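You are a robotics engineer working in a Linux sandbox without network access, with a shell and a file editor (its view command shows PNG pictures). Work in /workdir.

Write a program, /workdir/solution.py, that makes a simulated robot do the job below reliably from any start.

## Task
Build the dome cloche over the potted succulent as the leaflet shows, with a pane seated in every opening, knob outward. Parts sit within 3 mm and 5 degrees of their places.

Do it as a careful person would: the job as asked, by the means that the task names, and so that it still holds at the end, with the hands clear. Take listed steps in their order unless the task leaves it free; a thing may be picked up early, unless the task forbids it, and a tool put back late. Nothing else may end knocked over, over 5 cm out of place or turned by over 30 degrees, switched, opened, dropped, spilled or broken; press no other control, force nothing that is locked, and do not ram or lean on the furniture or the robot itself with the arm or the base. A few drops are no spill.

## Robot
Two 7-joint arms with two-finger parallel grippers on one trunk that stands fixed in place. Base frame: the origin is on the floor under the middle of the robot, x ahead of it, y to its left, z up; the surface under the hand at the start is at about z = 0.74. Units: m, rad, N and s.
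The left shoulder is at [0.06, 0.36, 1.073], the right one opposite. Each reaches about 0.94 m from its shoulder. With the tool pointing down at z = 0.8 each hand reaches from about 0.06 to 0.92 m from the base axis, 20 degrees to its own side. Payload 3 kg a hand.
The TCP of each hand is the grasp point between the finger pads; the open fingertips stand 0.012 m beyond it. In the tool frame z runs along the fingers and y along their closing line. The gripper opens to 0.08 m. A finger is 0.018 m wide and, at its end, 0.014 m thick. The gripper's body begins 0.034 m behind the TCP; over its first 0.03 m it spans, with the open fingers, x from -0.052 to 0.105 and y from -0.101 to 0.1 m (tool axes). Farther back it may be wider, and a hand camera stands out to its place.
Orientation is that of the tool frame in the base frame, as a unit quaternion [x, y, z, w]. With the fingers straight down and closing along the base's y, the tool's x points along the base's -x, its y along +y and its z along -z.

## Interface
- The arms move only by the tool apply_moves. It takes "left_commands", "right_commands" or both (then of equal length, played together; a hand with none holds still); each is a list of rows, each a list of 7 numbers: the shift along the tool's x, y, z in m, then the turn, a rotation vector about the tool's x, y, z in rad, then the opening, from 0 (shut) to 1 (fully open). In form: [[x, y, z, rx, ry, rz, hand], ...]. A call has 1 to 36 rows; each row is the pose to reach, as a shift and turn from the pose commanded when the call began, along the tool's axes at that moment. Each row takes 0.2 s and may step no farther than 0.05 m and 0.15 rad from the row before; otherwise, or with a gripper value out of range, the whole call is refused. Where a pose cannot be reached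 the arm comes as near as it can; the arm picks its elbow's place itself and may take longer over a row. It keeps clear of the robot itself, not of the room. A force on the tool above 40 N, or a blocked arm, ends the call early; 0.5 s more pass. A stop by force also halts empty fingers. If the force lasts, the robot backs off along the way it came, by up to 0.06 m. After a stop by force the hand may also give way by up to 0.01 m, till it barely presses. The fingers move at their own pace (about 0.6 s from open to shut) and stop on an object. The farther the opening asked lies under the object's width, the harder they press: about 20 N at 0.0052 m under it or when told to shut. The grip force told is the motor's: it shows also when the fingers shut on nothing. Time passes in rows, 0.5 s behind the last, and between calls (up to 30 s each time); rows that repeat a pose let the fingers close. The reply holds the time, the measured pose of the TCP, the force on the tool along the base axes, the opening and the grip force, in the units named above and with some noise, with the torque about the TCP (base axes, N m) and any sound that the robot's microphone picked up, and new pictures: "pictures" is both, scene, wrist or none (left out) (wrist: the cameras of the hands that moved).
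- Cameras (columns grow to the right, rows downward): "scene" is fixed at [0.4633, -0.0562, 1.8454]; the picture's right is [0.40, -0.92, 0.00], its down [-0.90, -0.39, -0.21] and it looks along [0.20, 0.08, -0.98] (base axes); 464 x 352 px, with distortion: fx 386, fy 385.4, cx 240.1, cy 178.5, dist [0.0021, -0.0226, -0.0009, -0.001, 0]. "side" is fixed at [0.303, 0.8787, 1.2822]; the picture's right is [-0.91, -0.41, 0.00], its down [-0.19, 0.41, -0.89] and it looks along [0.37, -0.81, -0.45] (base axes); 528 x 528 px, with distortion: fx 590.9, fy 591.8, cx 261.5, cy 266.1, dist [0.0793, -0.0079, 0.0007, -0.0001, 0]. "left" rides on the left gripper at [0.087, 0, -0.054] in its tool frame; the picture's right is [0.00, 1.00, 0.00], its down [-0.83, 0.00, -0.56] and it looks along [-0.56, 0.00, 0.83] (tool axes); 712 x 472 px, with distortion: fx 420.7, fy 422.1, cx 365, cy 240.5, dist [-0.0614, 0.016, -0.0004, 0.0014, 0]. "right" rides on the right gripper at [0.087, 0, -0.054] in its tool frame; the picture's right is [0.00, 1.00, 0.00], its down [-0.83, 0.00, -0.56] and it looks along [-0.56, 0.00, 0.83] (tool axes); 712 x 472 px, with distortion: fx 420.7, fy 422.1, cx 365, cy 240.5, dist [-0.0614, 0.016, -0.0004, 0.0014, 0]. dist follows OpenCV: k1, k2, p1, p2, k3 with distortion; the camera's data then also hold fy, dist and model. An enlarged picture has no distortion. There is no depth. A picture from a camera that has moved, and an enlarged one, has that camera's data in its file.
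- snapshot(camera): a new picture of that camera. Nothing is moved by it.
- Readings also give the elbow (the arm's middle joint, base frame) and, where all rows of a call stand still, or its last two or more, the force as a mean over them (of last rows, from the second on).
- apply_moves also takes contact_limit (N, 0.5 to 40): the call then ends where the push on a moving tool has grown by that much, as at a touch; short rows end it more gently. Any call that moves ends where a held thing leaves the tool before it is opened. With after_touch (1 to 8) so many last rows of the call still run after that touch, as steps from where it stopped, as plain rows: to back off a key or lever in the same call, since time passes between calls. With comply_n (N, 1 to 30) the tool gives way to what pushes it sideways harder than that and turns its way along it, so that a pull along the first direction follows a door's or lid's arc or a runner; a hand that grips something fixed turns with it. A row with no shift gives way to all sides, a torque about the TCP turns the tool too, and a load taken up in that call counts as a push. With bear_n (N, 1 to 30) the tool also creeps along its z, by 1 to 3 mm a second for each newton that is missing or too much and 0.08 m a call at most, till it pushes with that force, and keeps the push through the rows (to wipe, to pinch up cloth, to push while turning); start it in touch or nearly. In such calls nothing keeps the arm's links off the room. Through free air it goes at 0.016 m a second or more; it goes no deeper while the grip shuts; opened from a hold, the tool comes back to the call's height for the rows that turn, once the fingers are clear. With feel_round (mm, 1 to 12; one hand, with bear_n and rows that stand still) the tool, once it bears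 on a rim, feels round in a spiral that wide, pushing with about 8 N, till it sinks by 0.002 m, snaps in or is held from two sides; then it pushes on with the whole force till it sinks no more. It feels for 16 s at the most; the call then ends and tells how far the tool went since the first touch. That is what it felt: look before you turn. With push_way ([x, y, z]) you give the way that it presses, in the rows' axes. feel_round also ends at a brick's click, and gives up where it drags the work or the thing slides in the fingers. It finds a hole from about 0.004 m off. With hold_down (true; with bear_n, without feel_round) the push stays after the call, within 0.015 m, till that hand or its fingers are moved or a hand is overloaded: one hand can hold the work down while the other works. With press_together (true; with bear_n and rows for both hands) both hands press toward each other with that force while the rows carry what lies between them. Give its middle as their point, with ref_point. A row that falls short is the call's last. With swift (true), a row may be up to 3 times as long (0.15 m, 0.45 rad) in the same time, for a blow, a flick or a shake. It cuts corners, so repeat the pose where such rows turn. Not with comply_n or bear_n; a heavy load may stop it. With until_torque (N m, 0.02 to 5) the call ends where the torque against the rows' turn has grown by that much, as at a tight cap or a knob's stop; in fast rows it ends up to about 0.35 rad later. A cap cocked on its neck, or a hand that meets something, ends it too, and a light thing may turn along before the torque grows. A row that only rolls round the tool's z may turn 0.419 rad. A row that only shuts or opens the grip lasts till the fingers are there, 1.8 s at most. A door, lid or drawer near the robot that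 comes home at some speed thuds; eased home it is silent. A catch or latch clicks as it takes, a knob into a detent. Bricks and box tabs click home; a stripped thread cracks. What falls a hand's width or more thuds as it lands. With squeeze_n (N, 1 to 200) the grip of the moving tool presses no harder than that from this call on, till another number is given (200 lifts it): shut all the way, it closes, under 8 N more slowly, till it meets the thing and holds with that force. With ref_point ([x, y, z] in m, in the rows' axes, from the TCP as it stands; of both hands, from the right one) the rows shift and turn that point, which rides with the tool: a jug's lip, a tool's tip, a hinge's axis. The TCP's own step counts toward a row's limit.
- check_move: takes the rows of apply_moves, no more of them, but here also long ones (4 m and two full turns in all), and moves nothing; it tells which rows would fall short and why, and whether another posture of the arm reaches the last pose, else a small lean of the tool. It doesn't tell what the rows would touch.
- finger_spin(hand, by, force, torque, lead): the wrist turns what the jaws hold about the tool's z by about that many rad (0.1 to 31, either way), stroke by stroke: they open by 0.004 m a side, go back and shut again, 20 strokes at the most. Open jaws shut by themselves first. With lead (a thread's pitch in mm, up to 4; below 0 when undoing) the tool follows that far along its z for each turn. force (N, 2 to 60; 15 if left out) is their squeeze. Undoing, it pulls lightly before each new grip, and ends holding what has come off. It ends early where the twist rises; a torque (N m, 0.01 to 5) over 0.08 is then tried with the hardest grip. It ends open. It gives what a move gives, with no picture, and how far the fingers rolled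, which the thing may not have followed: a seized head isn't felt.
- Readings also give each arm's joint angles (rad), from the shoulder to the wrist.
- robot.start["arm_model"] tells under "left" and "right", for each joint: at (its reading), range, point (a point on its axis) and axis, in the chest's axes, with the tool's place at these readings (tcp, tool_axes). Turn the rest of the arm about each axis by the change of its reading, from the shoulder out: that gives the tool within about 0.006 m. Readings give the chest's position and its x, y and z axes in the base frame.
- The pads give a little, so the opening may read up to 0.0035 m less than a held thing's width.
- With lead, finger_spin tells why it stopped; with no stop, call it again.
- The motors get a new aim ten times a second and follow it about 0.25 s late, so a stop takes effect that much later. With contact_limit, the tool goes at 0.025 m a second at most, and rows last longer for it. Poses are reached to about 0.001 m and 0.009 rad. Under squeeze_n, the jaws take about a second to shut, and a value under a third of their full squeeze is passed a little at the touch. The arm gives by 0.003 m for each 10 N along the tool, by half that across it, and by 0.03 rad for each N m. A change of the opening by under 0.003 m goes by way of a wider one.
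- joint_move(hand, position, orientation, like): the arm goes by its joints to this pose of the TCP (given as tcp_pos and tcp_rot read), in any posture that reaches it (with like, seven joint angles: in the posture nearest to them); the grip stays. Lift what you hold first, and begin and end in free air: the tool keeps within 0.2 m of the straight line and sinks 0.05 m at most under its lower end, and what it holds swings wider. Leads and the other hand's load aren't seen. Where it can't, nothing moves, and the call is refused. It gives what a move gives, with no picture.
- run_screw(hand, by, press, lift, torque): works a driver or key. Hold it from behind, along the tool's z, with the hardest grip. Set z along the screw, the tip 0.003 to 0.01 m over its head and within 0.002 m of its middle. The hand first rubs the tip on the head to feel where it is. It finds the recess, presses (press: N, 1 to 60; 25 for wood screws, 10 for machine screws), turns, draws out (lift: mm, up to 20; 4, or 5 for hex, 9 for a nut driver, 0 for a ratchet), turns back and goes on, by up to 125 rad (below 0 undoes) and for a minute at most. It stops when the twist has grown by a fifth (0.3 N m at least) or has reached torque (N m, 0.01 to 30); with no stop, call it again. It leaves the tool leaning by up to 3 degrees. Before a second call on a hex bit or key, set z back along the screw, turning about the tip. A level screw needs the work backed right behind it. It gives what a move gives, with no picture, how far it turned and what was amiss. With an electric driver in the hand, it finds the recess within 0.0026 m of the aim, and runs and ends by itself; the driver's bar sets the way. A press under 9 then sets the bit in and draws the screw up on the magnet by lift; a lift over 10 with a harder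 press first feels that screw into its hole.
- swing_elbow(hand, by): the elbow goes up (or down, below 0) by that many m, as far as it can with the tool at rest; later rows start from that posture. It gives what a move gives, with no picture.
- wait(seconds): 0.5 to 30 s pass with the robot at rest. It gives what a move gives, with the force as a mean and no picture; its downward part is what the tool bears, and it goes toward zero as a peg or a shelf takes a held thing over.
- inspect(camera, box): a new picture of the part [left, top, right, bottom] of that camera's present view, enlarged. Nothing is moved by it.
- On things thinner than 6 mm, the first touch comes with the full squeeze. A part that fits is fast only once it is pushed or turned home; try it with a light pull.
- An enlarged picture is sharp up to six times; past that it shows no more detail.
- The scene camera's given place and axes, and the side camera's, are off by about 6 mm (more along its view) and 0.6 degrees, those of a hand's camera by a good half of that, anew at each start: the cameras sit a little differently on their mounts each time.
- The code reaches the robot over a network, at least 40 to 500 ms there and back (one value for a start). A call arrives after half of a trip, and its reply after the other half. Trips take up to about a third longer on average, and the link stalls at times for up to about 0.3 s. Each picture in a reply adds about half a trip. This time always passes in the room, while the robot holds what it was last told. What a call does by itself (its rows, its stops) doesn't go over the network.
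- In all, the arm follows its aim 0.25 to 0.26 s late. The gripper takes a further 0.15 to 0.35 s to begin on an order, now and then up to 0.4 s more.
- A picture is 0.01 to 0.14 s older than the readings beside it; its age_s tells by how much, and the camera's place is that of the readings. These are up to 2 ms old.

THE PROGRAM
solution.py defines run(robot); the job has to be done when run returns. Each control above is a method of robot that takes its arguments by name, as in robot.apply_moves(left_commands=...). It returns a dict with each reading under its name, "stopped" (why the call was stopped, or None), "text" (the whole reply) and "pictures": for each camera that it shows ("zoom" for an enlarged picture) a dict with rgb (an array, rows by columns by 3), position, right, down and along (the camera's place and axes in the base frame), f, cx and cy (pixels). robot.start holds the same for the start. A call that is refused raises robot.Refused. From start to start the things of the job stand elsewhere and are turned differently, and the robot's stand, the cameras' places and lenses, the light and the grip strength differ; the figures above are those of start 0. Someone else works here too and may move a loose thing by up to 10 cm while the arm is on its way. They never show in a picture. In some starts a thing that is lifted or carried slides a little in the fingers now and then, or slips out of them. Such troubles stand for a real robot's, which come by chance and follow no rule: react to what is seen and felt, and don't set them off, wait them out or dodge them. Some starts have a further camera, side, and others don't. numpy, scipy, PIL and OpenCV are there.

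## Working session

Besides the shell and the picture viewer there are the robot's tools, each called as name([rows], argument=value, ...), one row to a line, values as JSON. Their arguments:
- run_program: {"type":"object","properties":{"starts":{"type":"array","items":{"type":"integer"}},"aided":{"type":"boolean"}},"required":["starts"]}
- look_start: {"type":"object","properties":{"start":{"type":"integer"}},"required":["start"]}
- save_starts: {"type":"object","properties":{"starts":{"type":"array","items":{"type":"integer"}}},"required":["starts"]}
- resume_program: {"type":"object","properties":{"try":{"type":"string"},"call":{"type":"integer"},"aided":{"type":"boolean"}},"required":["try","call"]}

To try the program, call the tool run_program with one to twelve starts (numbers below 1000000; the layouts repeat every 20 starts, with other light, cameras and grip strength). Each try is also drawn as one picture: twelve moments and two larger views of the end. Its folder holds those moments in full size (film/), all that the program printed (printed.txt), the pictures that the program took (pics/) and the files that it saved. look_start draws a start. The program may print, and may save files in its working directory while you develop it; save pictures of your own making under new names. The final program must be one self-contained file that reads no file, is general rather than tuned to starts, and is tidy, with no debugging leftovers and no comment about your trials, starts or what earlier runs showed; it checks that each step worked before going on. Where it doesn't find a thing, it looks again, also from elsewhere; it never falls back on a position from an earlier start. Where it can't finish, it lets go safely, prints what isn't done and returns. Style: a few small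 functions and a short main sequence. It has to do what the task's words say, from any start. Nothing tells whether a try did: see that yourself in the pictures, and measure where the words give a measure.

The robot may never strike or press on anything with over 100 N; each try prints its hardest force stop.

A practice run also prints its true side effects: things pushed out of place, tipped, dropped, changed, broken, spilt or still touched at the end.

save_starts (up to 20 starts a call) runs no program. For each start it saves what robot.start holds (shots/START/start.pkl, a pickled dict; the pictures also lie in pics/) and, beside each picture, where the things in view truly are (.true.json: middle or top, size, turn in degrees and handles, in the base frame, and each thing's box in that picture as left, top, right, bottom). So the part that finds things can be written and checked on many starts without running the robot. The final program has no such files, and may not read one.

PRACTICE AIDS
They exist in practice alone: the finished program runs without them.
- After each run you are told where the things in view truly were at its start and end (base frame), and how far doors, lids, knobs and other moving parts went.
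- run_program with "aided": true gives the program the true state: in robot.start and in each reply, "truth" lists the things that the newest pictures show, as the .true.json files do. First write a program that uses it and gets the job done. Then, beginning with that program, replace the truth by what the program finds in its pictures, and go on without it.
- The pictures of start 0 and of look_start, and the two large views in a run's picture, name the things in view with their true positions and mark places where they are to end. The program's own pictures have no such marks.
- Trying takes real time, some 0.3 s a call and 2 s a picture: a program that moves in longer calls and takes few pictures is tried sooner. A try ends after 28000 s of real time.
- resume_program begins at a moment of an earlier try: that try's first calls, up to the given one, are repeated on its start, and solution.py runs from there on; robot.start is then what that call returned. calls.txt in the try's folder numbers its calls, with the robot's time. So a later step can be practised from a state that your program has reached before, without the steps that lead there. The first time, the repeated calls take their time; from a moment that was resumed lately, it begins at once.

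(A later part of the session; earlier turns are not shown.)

```bash
cd /workdir && ls && cat build.sh && cat p1_model.py
```

```text
build.sh
dev_tail.py
fitframe.py
fitrest.py
framefit.pkl
kin.py
lib0.py
meas.py
montage.py
p1_model.py
p2_vision.py
p3_motion.py
p4_job.py
panefit.pkl
pics
runs
shots
solution.py
start0
t_col.py
t_mask.py
t_spot.py
v
cat p1_model.py p2_vision.py p3_motion.py p4_job.py > solution.py
[ "$1" = dev ] && cat dev_tail.py >> solution.py
python3 -c "import solution"
"""Build the dome cloche over the potted succulent.

The leaflet's order is: deck, pot, frame, five lower five-sided panes, five
six-sided panes, top pane. The far side of the dome is out of reach, so the left
hand turns the deck by a strut of the frame to bring each opening round to the
right hand, and ends with the deck turned as it was found. Things are located
by fitting their edges in the pictures of the hand cameras.
"""
import itertools

import cv2
import numpy as np
from scipy.ndimage import gaussian_filter1d
from scipy.spatial.transform import Rotation

MM, DEG = 1e-3, np.pi / 180
FIFTH = 72 * DEG


class Trouble(Exception):
    """A step did not work; the message says what was amiss."""


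# ---------------------------------------------------------------- geometry

def unit(v):
    return v / np.linalg.norm(v, axis=-1, keepdims=True)


def wrap(angle, period=2 * np.pi):
    return (angle + period / 2) % period - period / 2


def pose(place=(0, 0, 0), turn=(0, 0, 0)):
    """4 x 4 pose from a place and a rotation vector."""
    T = np.eye(4)
    T[:3, :3], T[:3, 3] = cv2.Rodrigues(np.array(turn, float))[0], place
    return T


def yawed(angle, place=(0, 0, 0)):
    return pose(place, (0, 0, angle))


def pitched(angle):
    return pose(turn=(0, angle, 0))


def raised(height):
    return pose((0, 0, height))


def apply(T, points):
    return points @ T[:3, :3].T + T[:3, 3]


def between(A, B):
    """Pose B as seen from pose A."""
    return np.linalg.inv(A) @ B


def turn_of(T):
    return Rotation.from_matrix(T[:3, :3]).as_rotvec()


def yaw_of(T):
    return np.arctan2(T[1, 0] - T[0, 1], T[0, 0] + T[1, 1])


def tilt_of(T):
    return np.arccos(np.clip(T[2, 2], -1, 1))


def distance(A, B):
    return np.linalg.norm(A[:3, 3] - B[:3, 3])


def ring(count, radius, z):
    """Regular polygon whose first side faces +x."""
    a = (np.arange(count) + 0.5) * 2 * np.pi / count
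    return np.c_[radius * np.cos(a), radius * np.sin(a), np.full(count, z)]


def inset(polygon, inward, depth):
    """A flat polygon with its sides moved inward and its plane moved down."""
    sides = unit(np.roll(polygon, -1, 0) - polygon)
    normal = unit(np.cross(sides[0], sides[1]))
    m = np.cross(normal, sides)
    before = np.roll(m, 1, 0)
    return polygon + inward * (m + before) / (1 + (m * before).sum(1))[:, None] - depth * normal


def sides_of(polygon):
    return np.stack([polygon, np.roll(polygon, -1, 0)], 1)


def box(xs, ys, zs):
    return np.array(list(itertools.product(xs, ys, zs))) * MM


# ---------------------------------------------------------------- the parts

TABLE_Z, BOARD, RIM, GRAVEL = 0.74, 8 * MM, 14 * MM, 22 * MM
STRUT = 46 * MM                          # the frame is the cap of a truncated icosahedron
MIDDLE = raised(16 * MM - 0.42533 * STRUT)
LEDGE = 4.9 * MM
PROFILE = np.array([(0, 0), (2, 0), (3.55, 2.15), (3.55, 4.9), (8.55, 4.9), (8.55, 8), (2.5, 8)]) * MM
FACE_DISTANCE = {5: 2.32744 * STRUT, 6: 2.26728 * STRUT}
APOTHEM = {5: 27.35 * MM, 6: 35.5 * MM}
KNOB_TOP, KNOB_WIDTH = 19 * MM, 14 * MM


def face(sides, azimuth, slope):
    return MIDDLE @ yawed(azimuth) @ pitched(slope) @ raised(FACE_DISTANCE[sides])


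def face_outline(sides, place):
    return apply(place, ring(sides, STRUT / 2 / np.sin(np.pi / sides), 0))


# Openings as (number of sides, pose in the frame): lower ring, upper ring, top.
FACES = ([(5, face(5, k * FIFTH, 63.435 * DEG)) for k in range(5)]
         + [(6, face(6, (k + 0.5) * FIFTH, 37.377 * DEG)) for k in range(5)]
         + [(5, face(5, FIFTH / 2, 0))])
TOP = 10
FOOT = np.concatenate([face_outline(*f)[[4, 0]] for f in FACES[:5]]) * [1, 1, 0]


def frame_mesh():
    """Corner points, edges and quadrilaterals of the frame."""
    skirt = FOOT + [0, 0, 16 * MM]
    strips = [(FOOT, skirt)]
    edges, corners = [sides_of(FOOT)], [FOOT]
    for opening in FACES:
        rings = [inset(face_outline(*opening), *step) for step in PROFILE]
        strips += zip(rings, rings[1:])
        edges += [sides_of(r) for r in rings[:-1]]
        corners.append(rings[0])
    quads = [np.concatenate([sides_of(a), sides_of(b)[:, ::-1]], 1) for a, b in strips]
    for k in range(5):
        left, right = face_outline(*FACES[k]), face_outline(*FACES[(k + 1) % 5])
        quads.append([[left[1], left[0], right[4], right[3]]])
    return np.concatenate(corners), np.concatenate(edges), np.concatenate(quads)


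class Shape:
    """What a part looks like: its convex outline, the mix of red, green and blue that is
    higher inside that outline than around it, and any inner edges."""

    def __init__(self, name, mix, corners, edges=None, quads=None, sides=1):
        self.name, self.mix, self.sides = name, np.float32(mix), sides
        self.corners, self.edges, self.quads = corners, edges, quads


def pane_shape(name, sides, mix):
    radius = APOTHEM[sides] / np.cos(np.pi / sides)
    return Shape(name, mix, np.r_[ring(sides, radius, 0.5 * MM), ring(sides, radius, 2.6 * MM)], sides=sides)


PANE = {5: pane_shape("five-sided pane", 5, (0.3, -1, 0.7)), 6: pane_shape("six-sided pane", 6, (-1, 0, 0.9))}
FRAME = Shape("frame", (-0.6, 0, 1), *frame_mesh(), sides=5)
DECK = Shape("deck", (-1, 1.5, 0), inset(FOOT, 12.2 * MM, -GRAVEL), sides=5)
POT = Shape("pot", (1, -1.3, 0), np.r_[ring(24, 20.4 * MM, MM), ring(24, 23.6 * MM, 23 * MM),
                                       ring(24, 23.6 * MM, 34 * MM)])
ROSETTE = np.r_[ring(12, 22 * MM, 44 * MM), ring(12, 13 * MM, 57 * MM), ring(12, 12 * MM, 34 * MM)]
KNOB = np.r_[ring(12, KNOB_WIDTH / 2, 3 * MM), ring(12, KNOB_WIDTH / 2, KNOB_TOP)]
```

```bash
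cd /workdir && cat p2_vision.py
```

```text
# ---------------------------------------------------------------- seeing

# How far a pose may be from its guess: along, then about, the thing's own x, y and z.
LYING = np.array([10 * MM, 10 * MM, 0.02 * MM, 1e-4, 1e-4, 10 * DEG])
LOOSE = np.array([5 * MM, 5 * MM, 5 * MM, 8 * DEG, 8 * DEG, 8 * DEG])


class Thing:
    """A part with its pose, and the share of its expected edges that the last fit found."""

    def __init__(self, shape, place, freedom=LYING):
        self.shape, self.pose, self.freedom, self.score = shape, place, freedom, 0.0

    def outline(self):
        return apply(self.pose, self.shape.corners)


class View:
    """A picture with its camera's pose, and a mask of what hides the things behind it."""

    def __init__(self, picture, mount=np.eye(4), gains=1.0):
        self.given = np.eye(4)
        self.given[:3] = np.array([picture[k] for k in ("right", "down", "along", "position")]).T
        self.pose = self.given @ mount
        self.image = np.float32(picture["rgb"] * gains)
        self.focal = np.array([picture["f"], picture.get("fy", picture["f"])])
        self.centre = np.array([picture["cx"], picture["cy"]]) - 0.5
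        self.lens = picture.get("dist", [0] * 5)
        self.hidden = np.zeros(self.image.shape[:2], np.uint8)

    def project(self, points):
        q = (points - self.pose[:3, 3]) @ self.pose[:3, :3]
        depth = np.maximum(q[..., 2], 5 * MM)
        x, y = q[..., 0] / depth, q[..., 1] / depth
        k1, k2, p1, p2, k3 = self.lens
        r = np.minimum(x * x + y * y, 1.5)
        gain = 1 + r * (k1 + r * (k2 + r * k3))
        x, y = x * gain + 2 * p1 * x * y + p2 * (r + 2 * x * x), y * gain + 2 * p2 * x * y + p1 * (r + 2 * y * y)
        return np.stack([x, y], -1) * self.focal + self.centre

    def sample(self, image, pixels, outside=0):
        at = pixels.reshape(len(pixels), -1, 2).astype(np.float32)
        values = cv2.remap(image, at, None, cv2.INTER_LINEAR, borderValue=outside)
        return values.reshape(pixels.shape[:-1] + image.shape[2:])

    def behind(self, *solids):
        """This view with the given convex solids, as point sets, masked out."""
        other = object.__new__(View)
        other.__dict__.update(self.__dict__, hidden=self.hidden.copy())
        for points in solids:
            hull = cv2.convexHull(np.int32(np.round(self.project(points))))
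            cv2.fillConvexPoly(other.hidden, hull, 255)
            cv2.polylines(other.hidden, [hull], True, 255, 7)
        return other

    def shows(self, pixels):
        height, width = self.hidden.shape
        inside = (pixels > 4).all(-1) & (pixels < [width - 5, height - 5]).all(-1)
        return inside & (self.sample(self.hidden, pixels) == 0)


def unblocked(eye, points, quads):
    """Which points no quadrilateral hides from the eye."""
    rays, corners = np.float32(points - eye), np.float32(quads - eye)
    normals = np.cross(corners[:, 2] - corners[:, 0], corners[:, 3] - corners[:, 1])
    side = np.stack([rays @ np.cross(corners[:, k - 1], corners[:, k]).T for k in range(4)])
    crossed = (side.min(0) >= 0) | (side.max(0) <= 0)
    share = (normals * corners[:, 0]).sum(1) / (rays @ normals.T + 1e-20)
    return ~(crossed & (share > 0) & (share < 0.997)).any(1)


def edge_pieces(view, thing, inner):
    """Short pieces of the thing's outline, or of all its edges: rows of points, and the way across each."""
    eye = view.pose[:3, 3]
    if inner:
        edges = apply(thing.pose, thing.shape.edges)
    else:
        corners = thing.outline()
        edges = sides_of(corners[cv2.convexHull(np.float32(view.project(corners)), returnPoints=False)[:, 0]])
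    lengths = np.linalg.norm(edges[:, 1] - edges[:, 0], axis=1)
    counts = np.ceil(lengths / ((25 if inner else 12) * MM)).astype(int) * (lengths > 4 * MM)
    index = np.repeat(np.arange(len(edges)), counts)
    rank = np.arange(len(index)) - np.repeat(np.cumsum(counts) - counts, counts)
    along = 0.1 + 0.8 * (rank[:, None] + (np.arange(9) + 0.5) / 9) / counts[index, None]
    start, way = edges[index, 0], edges[index, 1] - edges[index, 0]
    points = start[:, None] + along[..., None] * way[:, None]
    across = unit(np.cross(way, start - eye))
    across *= np.where(((start - thing.outline().mean(0)) * across).sum(1) < 0, -1, 1)[:, None]
    keep = view.shows(view.project(points)).all(1) if len(points) else np.zeros(0, bool)
    if inner and keep.any():
        ends = points[keep][:, [0, -1]].reshape(-1, 3)
        keep[keep] = unblocked(eye, ends, apply(thing.pose, thing.shape.quads)).reshape(-1, 2).all(1)
    return points[keep], across[keep]


def find_edges(view, thing, span, inner):
    """For each piece of edge: its middle, the way across it, how far that way the picture
    shows it (NaN where it doesn't), and the size of a pixel there."""
    points, across = edge_pieces(view, thing, inner)
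    if not len(points):
        return np.zeros((0, 3)), across, np.zeros(0), np.zeros(0)
    pixels = view.project(points)
    step = view.project(points + 0.1 * MM * across[:, None]) - pixels
    size = 0.1 * MM / np.linalg.norm(step[:, 4], axis=1)
    reach = np.maximum(span / size, 2.0)
    offsets = np.arange(-np.ceil(reach.max()) - 3, np.ceil(reach.max()) + 3.1, 0.5)
    lines = pixels[:, :, None] + offsets[:, None] * unit(step)[:, :, None]
    slope = 2 * gaussian_filter1d(view.sample(view.image, lines).mean(1), 1.6, axis=1, order=1)
    strength = np.linalg.norm(slope, axis=2) / 1.7 if inner else -slope @ thing.shape.mix
    peak = (strength >= np.roll(strength, 1, 1)) & (strength >= np.roll(strength, -1, 1))
    peak &= (np.abs(offsets) <= reach[:, None]) & view.shows(lines[:, 4])
    merit = np.where(peak, strength * (1 - 0.5 * (offsets / reach[:, None]) ** 2), 0)
    best, rows = np.clip(merit.argmax(1), 1, len(offsets) - 2), np.arange(len(points))
    before, top, after = (strength[rows, best + k] for k in (-1, 0, 1))
    found = offsets[best] + 0.25 * (before - after) / np.minimum(before - 2 * top + after, -1e-6)
    return points[:, 4], across, np.where(merit[rows, best] > 1.5, found * size, np.nan), size


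def edge_rates(T, points, across):
    """How each edge moves across itself when pose T shifts along and turns about its own axes."""
    return np.c_[across @ T[:3, :3], np.cross(points - T[:3, 3], across) @ T[:3, :3]]


def robust_step(rates, offsets, noise, spread, strayed, span):
    """Least-squares step that ignores stray edges and stays near the guess."""
    step = np.zeros(len(spread))
    for scale in span * np.array([1, 0.6, 0.4, 0.25, 0.15, 0.1]):
        misfit = (offsets - rates @ step) / np.maximum(scale, 1.5 * noise)
        weighted = rates.T / (noise * (1 + misfit ** 2)) ** 2
        step = np.linalg.solve(weighted @ rates + np.diag(spread ** -2.0), weighted @ offsets - strayed / spread ** 2)
    return step


def fit(views, things, spans=(8, 4, 2, 1), calibrate=False):
    """Move the things' poses onto their edges in the views, searching the given mm each round.
    With calibrate, the camera's mount and the table's height are fitted as well."""
    spread = np.concatenate([t.freedom for t in things] + [[5 * MM] * 3 + [DEG] * 3 + [2 * MM]])
    spread[-7:] *= 1 if calibrate else 1e-6
    strayed = np.zeros(len(spread))
    for span in np.array(spans) * MM:
        rows = []
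        for view, (k, thing) in itertools.product(views, enumerate(things)):
            inner = thing.shape.edges is not None and span < 1.6 * MM
            points, across, offsets, size = find_edges(view, thing, span, inner)
            rates = np.zeros((len(points), len(spread)))
            rates[:, 6 * k:6 * k + 6] = edge_rates(thing.pose, points, across)
            rates[:, -7:] = np.c_[-edge_rates(view.pose, points, across), across[:, 2]]
            rows.append((rates, offsets, 0.1 * MM + 0.4 * size, np.full(len(points), k)))
        rates, offsets, noise, owner = (np.concatenate(column) for column in zip(*rows))
        seen = ~np.isnan(offsets)
        step = robust_step(rates[seen], offsets[seen], noise[seen], spread, strayed, span)
        strayed += step
        good = np.abs(offsets - rates @ step) < 1.5 * noise
        for k, thing in enumerate(things):
            thing.pose = raised(step[-1]) @ thing.pose @ pose(step[6 * k:6 * k + 3], step[6 * k + 3:6 * k + 6])
            thing.score = good[owner == k].sum() / max((owner == k).sum(), 8)
        for view in views:
            view.pose = view.pose @ pose(step[-7:-4], step[-4:-1])
    return strayed[-1]


def table_grid(z, step):
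    """Points over the part of the table that the hands can reach."""
    x, y = np.meshgrid(np.arange(0.5, 1.02, step), np.arange(-0.55, 0.65, step))
    return np.stack([x, y, np.full_like(x, z)], -1)


def white_balance(view):
    """Gains that give the table's wood its plain colour."""
    pixels = view.project(table_grid(TABLE_Z, 10 * MM)[:, 6:-7].reshape(-1, 3))
    colours = np.log(view.sample(view.image, pixels[view.shows(pixels)]) + 8)
    wood = colours[colours[:, 0] - colours[:, 2] > 0.35]
    return np.exp([0.265, 0, -0.295] - np.median(wood - wood[:, 1:2], 0))


def colour_mask(view, colour):
    """Which pixels are purple (5), blue (6), "green" or "grey"."""
    r, g, b = np.log(cv2.GaussianBlur(view.image, (0, 0), 1.0) + 8).transpose(2, 0, 1)
    masks = {5: (r - g > 0.1) & (b - g > 0.1),
             6: (b - r > 0.2) & (g - r > 0.1) & (b > g) & (b > 3.9),
             "green": (g - r > 0.22) & (g - b > 0.08),
             "grey": (np.abs(r - b) < 0.24) & (np.abs(r - g) < 0.2) & (b - g < 0.15) & (g > 4.0)}
    return np.float32(masks[colour] & (view.hidden == 0))


def patches(view, colour, z):
    """Patches of a colour, laid on the level z and made convex: (area, their points as x + iy)."""
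    grid = table_grid(z, MM)
    mask = np.uint8(view.sample(colour_mask(view, colour), view.project(grid)) > 0.5)
    mask = cv2.morphologyEx(mask, cv2.MORPH_OPEN, np.ones((3, 3), np.uint8))
    for contour in cv2.findContours(mask, cv2.RETR_EXTERNAL, cv2.CHAIN_APPROX_SIMPLE)[0]:
        if cv2.contourArea(contour) > 300:
            filled = cv2.fillConvexPoly(np.zeros_like(mask), cv2.convexHull(contour), 1) > 0
            yield filled.sum() * MM ** 2, grid[filled] @ [1, 1j, 0]


def spot_panes(view, sides, z):
    """Rough poses of the panes that lie on about the level z."""
    found = []
    for area, points in patches(view, sides, z + 2 * MM):
        if 0.6 < area / (sides * APOTHEM[sides] ** 2 * np.tan(np.pi / sides)) < 1.35:
            middle = points.mean()
            yaw = np.angle(-((points - middle) ** sides).sum()) / sides
            found.append(Thing(PANE[sides], yawed(yaw, (middle.real, middle.imag, z))))
    return found


def spot_pot(view, z):
    """Rough pose of the pot, from the largest patch of green."""
    area, points = max(patches(view, "green", z + 47 * MM), key=lambda p: p[0], default=(0, None))
    if area > 800 * MM ** 2:
        return Thing(POT, pose((points.mean().real, points.mean().imag, z)))


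def spot_grey(view, shape, z):
    """Rough pose of the deck's gravel or of the frame: where its grey pattern matches best."""
    if shape is DECK:
        grey = np.r_[ring(10, 45 * MM, GRAVEL), inset(shape.corners, 8 * MM, 0)]
        other = np.r_[ring(24, 114 * MM, RIM), sides_of(FOOT).mean(1) * 0.97 + [0, 0, RIM]]
    else:
        grey = np.concatenate([sides_of(inset(face_outline(*f), 0, 3 * MM)).mean(1) for f in FACES[:10]])
        other = np.r_[[place[:3, 3] for _, place in FACES[5:]] * 2, ring(24, 128 * MM, 20 * MM)]
    mask = cv2.GaussianBlur(colour_mask(view, "grey"), (0, 0), view.focal[0] * 2.5 * MM / (view.pose[2, 3] - z))
    mask[view.hidden > 0] = 0.5
    grid, best = table_grid(z, 6 * MM), (0.4, None)
    for yaw in np.arange(0, FIFTH, 6 * DEG):
        means = [view.sample(mask, view.project(grid[:, :, None] + apply(yawed(yaw), p)), 0.5).mean(2)
                 for p in (grey, other)]
        merit = means[0] - means[1]
        if merit.max() > best[0]:
            best = merit.max(), Thing(shape, yawed(yaw, grid.reshape(-1, 3)[merit.argmax()]))
    return best[1]
```

```bash
cd /workdir && cat p3_motion.py && cat p4_job.py && cat dev_tail.py
```

```text
# ---------------------------------------------------------------- moving

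DOWN = np.diag([-1.0, 1, -1, 1])         # fingers down, camera toward the robot
CAMERA = pose((87 * MM, 0, -54 * MM)) @ pitched(-34.2 * DEG)
WIDE = 80 * MM
BODY = np.r_[box((-33, 0, 33), range(-102, 103, 17), (-34, -60, -90)),
             box((-52,), (-30, 0, 30), (-55, -90)),
             box((70, 105), (-18, 18), (-34, -70))]


def tool(yaw, tilt=0.0, place=(0, 0, 0)):
    """A tool pose, turned by yaw and then leant so that its camera rises."""
    return yawed(yaw, place) @ pitched(tilt) @ DOWN


def backed(T, way):
    return T @ raised(-way)


def clearance(T, domes=()):
    """Least gap between the hand's body and the table's things, the leaflet and the domes."""
    points = apply(T, BODY)
    gaps = [points[:, 2] - TABLE_Z - BOARD - KNOB_TOP, 0.94 + 0.35 * (points[:, 2] - TABLE_Z) - points[:, 0]]
    gaps += [np.linalg.norm(points - (dome @ MIDDLE)[:3, 3], axis=1) - 0.122 for dome in domes]
    return np.min(gaps)


class Hand:
    """One arm with its gripper and camera."""

    def __init__(self, robot, name):
        self.robot, self.name = robot, name
        self.side = 1 if name == "left" else -1
        self.shoulder = np.add(robot.start["chest position"], robot.start["arm_model"][name]["point"][0])
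        self.mount, self.gains, self.asked = np.eye(4), 1.0, WIDE
        self.read(robot.start)

    def read(self, reply):
        self.reply = reply
        self.pose = pose(reply[self.name + "_tcp_pos"], Rotation.from_quat(reply[self.name + "_tcp_rot"]).as_rotvec())
        self.opening = reply[self.name + "_opening"]

    def wrist_yaw(self, T):
        """The tool's yaw, unwrapped about the middle of the wrist's range, and how far it is from that."""
        x, y = T[:2, 3] - self.shoulder[:2]
        middle = np.arctan2(y, x) - self.side * 45 * DEG
        off = wrap(yaw_of(T @ DOWN) - middle)
        return middle + off, abs(off)

    def slack(self, T):
        """How far the arm is from being stretched at T; below 0 where T is out of reach."""
        to_shoulder = apply(np.linalg.inv(backed(T, 0.207)), self.shoulder)
        stretch = np.hypot(np.hypot(*to_shoulder[:2]) - 0.088, to_shoulder[2])
        return 0.714 - stretch if self.wrist_yaw(T)[1] < 154 * DEG else -1.0

    def line(self, A, B, step):
        """Poses from A to B; the wrist turns the way that stays within its range."""
        start, end = self.wrist_yaw(A)[0], self.wrist_yaw(B)[0]
        lean = yawed(-start) @ A
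        swing = turn_of(between(lean, yawed(-end) @ B))
        count = int(max(distance(A, B) / step, (abs(end - start) + np.linalg.norm(swing)) / 0.135)) + 1
        poses = []
        for share in np.arange(1, count + 1) / count:
            T = yawed(start + share * (end - start)) @ lean @ pose(turn=share * swing)
            T[:3, 3] = A[:3, 3] + share * (B[:3, 3] - A[:3, 3])
            poses.append(T)
        return poses

    def path(self, waypoints, step=40 * MM):
        return [T for A, B in zip([self.pose, *waypoints], waypoints) for T in self.line(A, B, step)]

    def play(self, poses, **options):
        """Run the poses as rows, and tell whether nothing stopped them."""
        for first in range(0, len(poses), 36):
            relative = [between(self.pose, T) for T in poses[first:first + 36]]
            rows = [[*map(float, T[:3, 3]), *map(float, turn_of(T)), self.asked / WIDE] for T in relative]
            last = first + 36 >= len(poses)
            self.read(self.robot.apply_moves(**{self.name + "_commands": rows}, **(options if last else {})))
            if self.reply["stopped"]:
                return False
            if distance(self.pose, poses[first + len(rows) - 1]) > 7 * MM:
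                raise Trouble(f"the {self.name} arm fell short")
        return True

    def move(self, *waypoints, opening=None, step=40 * MM, look=False):
        """Go through the waypoints; with look, return a view from the last."""
        self.asked = self.asked if opening is None else opening
        poses = self.path(waypoints, step)
        if not self.play(poses + poses[-1:] * (2 if look else 1), **({"pictures": "wrist"} if look else {})):
            raise Trouble(f"the {self.name} hand was stopped: {self.reply['stopped']}")
        return self.view(self.reply) if look else None

    def travel(self, goal, domes, **options):
        """Move to the goal by the lowest way on which the hand's body stays clear."""
        needed = min(10 * MM, clearance(self.pose, domes), clearance(goal, domes)) - MM
        for level in np.arange(TABLE_Z, 1.0, 30 * MM):
            ways = [raised(level - T[2, 3]) @ T for T in (self.pose, goal) if T[2, 3] < level] + [goal]
            if all(clearance(T, domes) > needed for T in self.path(ways, 20 * MM)):
                break
        return self.move(*ways, **options)

    def settle(self, goal, step=20 * MM):
        """Move to the goal and take out the arm's small error."""
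        for _ in range(4):
            self.move(goal, step=step)
            if distance(self.pose, goal) < 0.4 * MM and np.linalg.norm(turn_of(between(self.pose, goal))) < 0.006:
                return

    def press(self, goal, force):
        """Creep toward the goal until something pushes back with the force."""
        self.play(self.path([goal], 1.5 * MM), contact_limit=force)

    def grip(self, opening):
        self.asked = opening
        self.play([self.pose] * 2)

    def fingers(self):
        """The two fingers, each as a tip and a shank."""
        gap = self.opening / 2 / MM
        parts = [box((-10, 10), (gap - 2, gap + 15), (-12, 13)),
                 np.r_[box((-11, 11), (gap, gap + 16), (-8,)), box((-12, 12), (gap + 1, gap + 28), (-40,))]]
        return [apply(self.pose, part * [1, sign, 1]) for part in parts for sign in (1, -1)]

    def view(self, reply=None):
        """The view in the reply, or a new one, with the fingers masked out."""
        reply = reply or self.robot.snapshot(camera=self.name)
        return View(reply["pictures"][self.name], self.mount, self.gains).behind(*self.fingers())

    def outlook(self, point, yaw, tilt, away):
        """The tool pose nearest to the given one in which the camera looks at the point."""
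        for less in np.arange(0, 60, 5) * DEG:
            for lean in (tilt - less, tilt + less):
                T = tool(yaw, lean)
                T[:3, 3] = point - apply(T @ CAMERA, np.array([0, 0, away]))
                if self.slack(T) > 10 * MM:
                    return T
        raise Trouble(f"the {self.name} hand cannot get a view of {np.round(point, 2)}")


# ---------------------------------------------------------------- the job

SERVE = 176 * DEG                        # the way an opening should face for the right hand
FARTHEST = 0.77                          # the deck's x, at most, while it is worked on
PINCH = pose((29 * MM, 0, 2 * MM))


def seat(dome, index):
    """Where a pane sits in an opening."""
    return dome @ FACES[index][1] @ raised(-LEDGE)


def nearest_turn(T, sides, guide):
    """The pose among the symmetric turns of T that is turned most like the guide."""
    period = 2 * np.pi / sides
    return T @ yawed(period * np.round(yaw_of(between(T, guide)) / period))


class Job:
    def __init__(self, robot):
        self.robot = robot
        self.left, self.right = Hand(robot, "left"), Hand(robot, "right")
        self.table = TABLE_Z
        self.deck = self.frame = self.pot = self.home = None
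        self.panes, self.glazed = [], []

    def domes(self):
        return [self.frame.pose] if self.frame else []

    def look(self, hand, point, yaw, tilt, away):
        return hand.travel(hand.outlook(np.array(point), yaw, tilt, away), self.domes(), look=True)

    def park(self, hand):
        yaw = 150 * DEG if hand is self.right else 0
        hand.travel(tool(yaw, 0, (0.62, hand.side * 0.33 + 0.09, 0.97)), self.domes())

    def calibrate(self, hand, first, things):
        middle = np.mean([t.pose[:3, 3] for t in things], 0) + [0, 0, 0.04 * (hand is self.left)]
        views = [first] + [self.look(hand, middle, yaw * DEG, tilt * DEG, 0.3)
                           for yaw, tilt in ((60 * hand.side, 0), (-60 * hand.side, 20), (-170 * hand.side, 25))]
        self.table += fit(views, things, (12, 8, 4, 2, 2, 1.2, 0.8), calibrate=True)
        hand.mount = between(views[0].given, views[0].pose)

    def survey(self):
        view = self.look(self.left, (0.75, 0.25, TABLE_Z), 0, 15 * DEG, 0.45)
        self.left.gains = white_balance(view)
        view = self.left.view(self.left.reply)
        self.deck, self.frame = spot_grey(view, DECK, self.table), spot_grey(view, FRAME, self.table)
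        self.calibrate(self.left, view, [self.frame])
        view = self.look(self.left, self.deck.pose[:3, 3], -60 * DEG, 10 * DEG, 0.3)
        fit([view], [self.deck], (12, 6, 3, 2))
        self.home = self.deck.pose
        self.park(self.left)
        view = self.look(self.right, (0.76, -0.17, TABLE_Z), 0, 15 * DEG, 0.42)
        self.right.gains = white_balance(view)
        view = self.right.view(self.right.reply)
        self.panes = [p for sides in (5, 6) for p in spot_panes(view, sides, self.table + BOARD)]
        self.pot = spot_pot(view, self.table + BOARD)
        self.calibrate(self.right, view, self.panes)

    def place_deck(self):
        hand, hole = self.left, self.deck.pose[:3, 3] + [0, 0, RIM + 14.5 * MM]
        pull = FARTHEST - hole[0]
        if pull < -5 * MM:
            start = tool(0, -10 * DEG, hole)
            hand.travel(raised(0.03) @ start, self.domes(), opening=0)
            hand.move(start, step=10 * MM)
            hand.move(pose((pull - 14 * MM, 0, 0)) @ start, step=8 * MM)
            hand.move(pose((pull, 0, 0)) @ start, pose((pull, 0, 0.04)) @ start, step=15 * MM)
            self.deck.pose = pose((pull, 0, 0)) @ self.deck.pose
            fit([self.look(hand, self.deck.pose[:3, 3], 0, 10 * DEG, 0.3)], [self.deck], (12, 6, 3, 2))
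            self.park(hand)

    def place_pot(self):
        hand, pot = self.right, self.pot
        hold = tool(195 * DEG, 30 * DEG, (0, 0, 31 * MM))
        view = hand.travel(backed(pot.pose @ hold, 0.06), self.domes(), opening=WIDE, look=True)
        fit([view.behind(apply(pot.pose, ROSETTE))], [pot], (10, 5, 3, 2))
        pot.pose = pose(pot.pose[:3, 3])
        hand.settle(pot.pose @ hold)
        hand.grip(0)
        held = between(hand.pose, pot.pose)
        goal = pose(self.deck.pose[:3, 3]) @ raised(RIM)
        hand.move(raised(0.028) @ hand.pose, step=15 * MM)
        view = hand.move(raised(0.02) @ goal @ np.linalg.inv(held), step=25 * MM, look=True)
        pot.pose, pot.freedom = hand.pose @ held, LOOSE
        fit([view.behind(apply(pot.pose, ROSETTE))], [pot], (6, 3, 2, 2))
        fit([view.behind(pot.outline(), apply(pot.pose, ROSETTE))], [self.deck], (8, 4, 2, 2))
        held = between(hand.pose, pot.pose)
        goal = pose(self.deck.pose[:3, 3]) @ raised(RIM)
        hand.settle(raised(0.01) @ goal @ np.linalg.inv(held))
        hand.press(raised(-0.003) @ goal @ np.linalg.inv(held), 3)
        pot.pose = hand.pose @ held
        hand.grip(WIDE)
        view = hand.move(backed(hand.pose, 0.07), look=True)
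        fit([view.behind(apply(pot.pose, ROSETTE))], [pot], (6, 3, 2, 2))
        self.park(hand)

    def pinch(self, goal):
        """Close the left hand on a strut of the top opening, chosen so that the frame can be taken to the goal."""
        hand, options = self.left, []
        for k, half in itertools.product(range(5), (-1, 1)):
            if 5 + k not in self.glazed:
                hold = FACES[TOP][1] @ yawed(k * FIFTH) @ tool(half * 90 * DEG, 0, (29.5 * MM, 0, -7 * MM))
                start, end = self.frame.pose @ hold, goal @ hold
                turn = hand.wrist_yaw(end)[0] - hand.wrist_yaw(start)[0]
                if min(hand.slack(start), hand.slack(end)) > 0 and abs(turn) < np.pi:
                    options.append((hand.wrist_yaw(start)[1] + hand.wrist_yaw(end)[1] - 10 * hand.slack(end), len(options), hold))
        hold = min(options)[2]
        view = hand.travel(backed(self.frame.pose @ hold, 0.09), self.domes(), opening=30 * MM, look=True)
        fit([view], [self.frame], (10, 5, 2, 1.2, 0.8))
        hand.move(backed(self.frame.pose @ hold, 0.025), self.frame.pose @ hold, step=20 * MM)
        hand.grip(0)
        return between(hand.pose, self.frame.pose)

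    def place_frame(self):
        hand, frame = self.left, self.frame
        goal = nearest_turn(self.deck.pose @ raised(RIM), 5, frame.pose)
        held = self.pinch(goal)
        over = raised(0.07) @ goal @ np.linalg.inv(held)
        hand.move(raised(over[2, 3] - hand.pose[2, 3]) @ hand.pose, over, step=20 * MM)
        view = hand.move(raised(-0.035) @ over, step=15 * MM, look=True)
        frame.pose, frame.freedom = hand.pose @ held, LOOSE
        fit([view], [frame], (6, 3, 1.5, 1, 0.8))
        fit([view.behind(*apply(frame.pose, FRAME.quads))], [self.deck], (6, 3, 2, 2))
        held = between(hand.pose, frame.pose)
        goal = nearest_turn(self.deck.pose @ raised(RIM), 5, frame.pose)
        hand.settle(raised(0.011) @ goal @ np.linalg.inv(held))
        hand.press(raised(-0.003) @ goal @ np.linalg.inv(held), 4)
        hand.grip(30 * MM)
        frame.pose = goal
        view = hand.move(backed(hand.pose, 0.09), look=True)
        fit([view], [frame], (6, 3, 1.5, 1, 0.8))
        frame.pose, frame.freedom = yawed(yaw_of(frame.pose), (*frame.pose[:2, 3], self.table + RIM)), LYING

    def turn_to(self, yaw):
        hand, frame = self.left, self.frame
        goal = yawed(yaw, (min(self.home[0, 3], FARTHEST), self.home[1, 3], frame.pose[2, 3]))
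        held = self.pinch(goal)
        start, turn = frame.pose, wrap(yaw - yaw_of(frame.pose))
        shares = np.linspace(0, 1, int(abs(turn) / 0.07) + 4)[1:]
        hand.play([pose(s * (goal - start)[:3, 3]) @ start @ yawed(s * turn) @ np.linalg.inv(held) for s in [*shares, 1, 1]])
        frame.pose = hand.pose @ held
        frame.pose = yawed(yaw_of(frame.pose), (*frame.pose[:2, 3], start[2, 3]))
        hand.grip(30 * MM)
        view = hand.move(backed(hand.pose, 0.12), look=True)
        fit([view], [frame], (12, 8, 4, 2, 1.2, 0.8))
        self.park(hand)

    def plan_pane(self, index):
        hand, sides, options = self.right, FACES[index][0], []
        period = 2 * np.pi / sides
        for pane in (p for p in self.panes if p.shape.sides == sides):
            for k, twist, lean in itertools.product(range(sides), (0, -12, 12, -24, 24), (0, 8, 15, 22)):
                hold = tool(twist * DEG, lean * DEG, (0, 0, 17 * MM + 0.06 * MM * lean))
                start = pane.pose @ yawed(k * period)
                for m in range(sides if index == TOP else 1):
                    goal = seat(self.frame.pose, index) @ yawed(m * period)
                    slack = min(hand.slack(start @ hold), hand.slack(goal @ hold), hand.slack(backed(goal @ hold, 0.03)))
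                    if slack > 0:
                        gap = min(clearance(start @ hold, self.domes()), clearance(goal @ hold))
                        off = hand.wrist_yaw(start @ hold)[0] - hand.wrist_yaw(goal @ hold)[0]
                        cost = lean + abs(twist) / 2 + abs(off) * 8 - 600 * (min(slack, 0.02) + min(gap, 0.02)) + 30 * pane.pose[0, 3]
                        if gap > 4 * MM:
                            options.append((cost, len(options), pane, start, hold, m))
        if not options:
            raise Trouble(f"no {PANE[sides].name} is within reach")
        return min(options)[2:]

    def glaze(self, index):
        hand, sides = self.right, FACES[index][0]
        pane, pane.pose, hold, m = self.plan_pane(index)
        view = hand.travel(backed(pane.pose @ hold, 0.06), self.domes(), opening=36 * MM, look=True)
        fit([view], [pane], (6, 3, 1.5, 1))
        hand.settle(pane.pose @ hold)
        hand.grip(0)
        self.panes.remove(pane)
        held = between(hand.pose, pane.pose)
        goal = seat(self.frame.pose, index) @ yawed(m * FIFTH)
        hand.move(raised(0.035) @ hand.pose, step=20 * MM)
        hand.travel(goal @ raised(0.06) @ np.linalg.inv(held), self.domes(), step=30 * MM)
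        view = hand.move(goal @ raised(0.025) @ np.linalg.inv(held), step=20 * MM, look=True)
        pane.pose, pane.freedom = hand.pose @ held, LOOSE
        fit([view], [pane], (4, 2, 1, 1))
        fit([view.behind(pane.outline())], [self.frame], (1.5, 1, 0.8))
        held = between(hand.pose, pane.pose)
        goal = seat(self.frame.pose, index) @ yawed(m * FIFTH)
        hand.settle(goal @ raised(0.007) @ np.linalg.inv(held))
        hand.press(goal @ raised(-0.003) @ np.linalg.inv(held), 3)
        pane.pose = hand.pose @ held
        print("seat error", np.round(between(goal, pane.pose)[:3, 3] / MM, 2), np.round(turn_of(between(goal, pane.pose)) / DEG, 2))
        hand.grip(32 * MM)
        view = hand.move(backed(hand.pose, 0.06), step=20 * MM, look=True)
        fit([view], [pane], (3, 2, 1, 1))
        print("seen error", np.round(between(goal, pane.pose)[:3, 3] / MM, 2), np.round(turn_of(between(goal, pane.pose)) / DEG, 2))
        self.glazed.append(index)


def run(robot):
    job = Job(robot)
    job.survey()
    job.place_deck()
    job.place_pot()
    job.place_frame()
    first = int(np.round((SERVE - yaw_of(job.frame.pose)) / FIFTH))
    for k in range(2):
        index = (first - k) % 5
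        job.turn_to(SERVE - index * FIFTH)
        job.glaze(index)
        job.park(job.right)


# ======== development logging
import pickle, time, sys, traceback
np.set_printoptions(precision=1, suppress=True, linewidth=200)
_fit, _play, _run, _n = fit, Hand.play, run, [0]
_last = [None]
def _p(T): return "%s yaw %.1f tilt %.1f" % (T[:3, 3] / MM, yaw_of(T) / DEG, tilt_of(T) / DEG)
def fit(views, things, spans=(8, 4, 2, 1), calibrate=False, **kw):
    before = [t.pose for t in things]
    rec = dict(views=[dict(v.__dict__, image=cv2.imencode('.png', np.uint8(np.clip(v.image, 0, 255)))[1], hidden=cv2.imencode('.png', v.hidden)[1]) for v in views],
               things=[(t.shape.name, t.pose, t.freedom) for t in things], spans=spans, calibrate=calibrate, kw=kw)
    t0 = time.time(); out = _fit(views, things, spans, calibrate, **kw); _n[0] += 1
    rec['after'] = [t.pose for t in things]
    pickle.dump(rec, open('fit%03d.pkl' % _n[0], 'wb'))
    for t, b in list(zip(things, before))[:2]:
        d = between(b, t.pose)
        print("  FIT %d %s %s s%.2f moved %s %s (%s %.1fs)" % (_n[0], t.shape.name, _p(t.pose), t.score, d[:3, 3] / MM, turn_of(d) / DEG, sys._getframe(1).f_code.co_name, time.time() - t0))
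    if calibrate:
        m = between(views[0].given, views[0].pose); print("  MOUNT", m[:3, 3] / MM, turn_of(m) * 1000, "table %.2f" % (out / MM), [round(float(t.score), 2) for t in things])
    return out
def _logged(self, poses, **options):
    try:
        return _play(self, poses, **options)
    finally:
        r, n = self.reply, self.name; d = between(poses[-1], self.pose); f = sys._getframe(1); names = []
        while f and len(names) < 3: names.append(f.f_code.co_name); f = f.f_back
        extra = [l for l in r['text'].split('\n') if not l.startswith(('left_', 'right_', 't:', 'chest', 'left joints', 'right joints'))]
        print("t%.0f %s %s n%d %s err %s %s op %.1f/%.0fN F%s M%s q%s %s" % (r['t'], n[0], '<'.join(names), len(poses), _p(self.pose @ DOWN), d[:3, 3] / MM, turn_of(d) * 1000, self.opening / MM, r[n + '_gripper_force'],
              np.array(r.get(n + '_mean force', r[n + '_force'])), r[n + '_moment'], np.array(r[n + '_joint angles']), ' | '.join(extra)[:260]))
Hand.play = _logged
def run(robot):
    try: _run(robot)
    except Exception: traceback.print_exc(file=sys.stdout)
    print("END")
```

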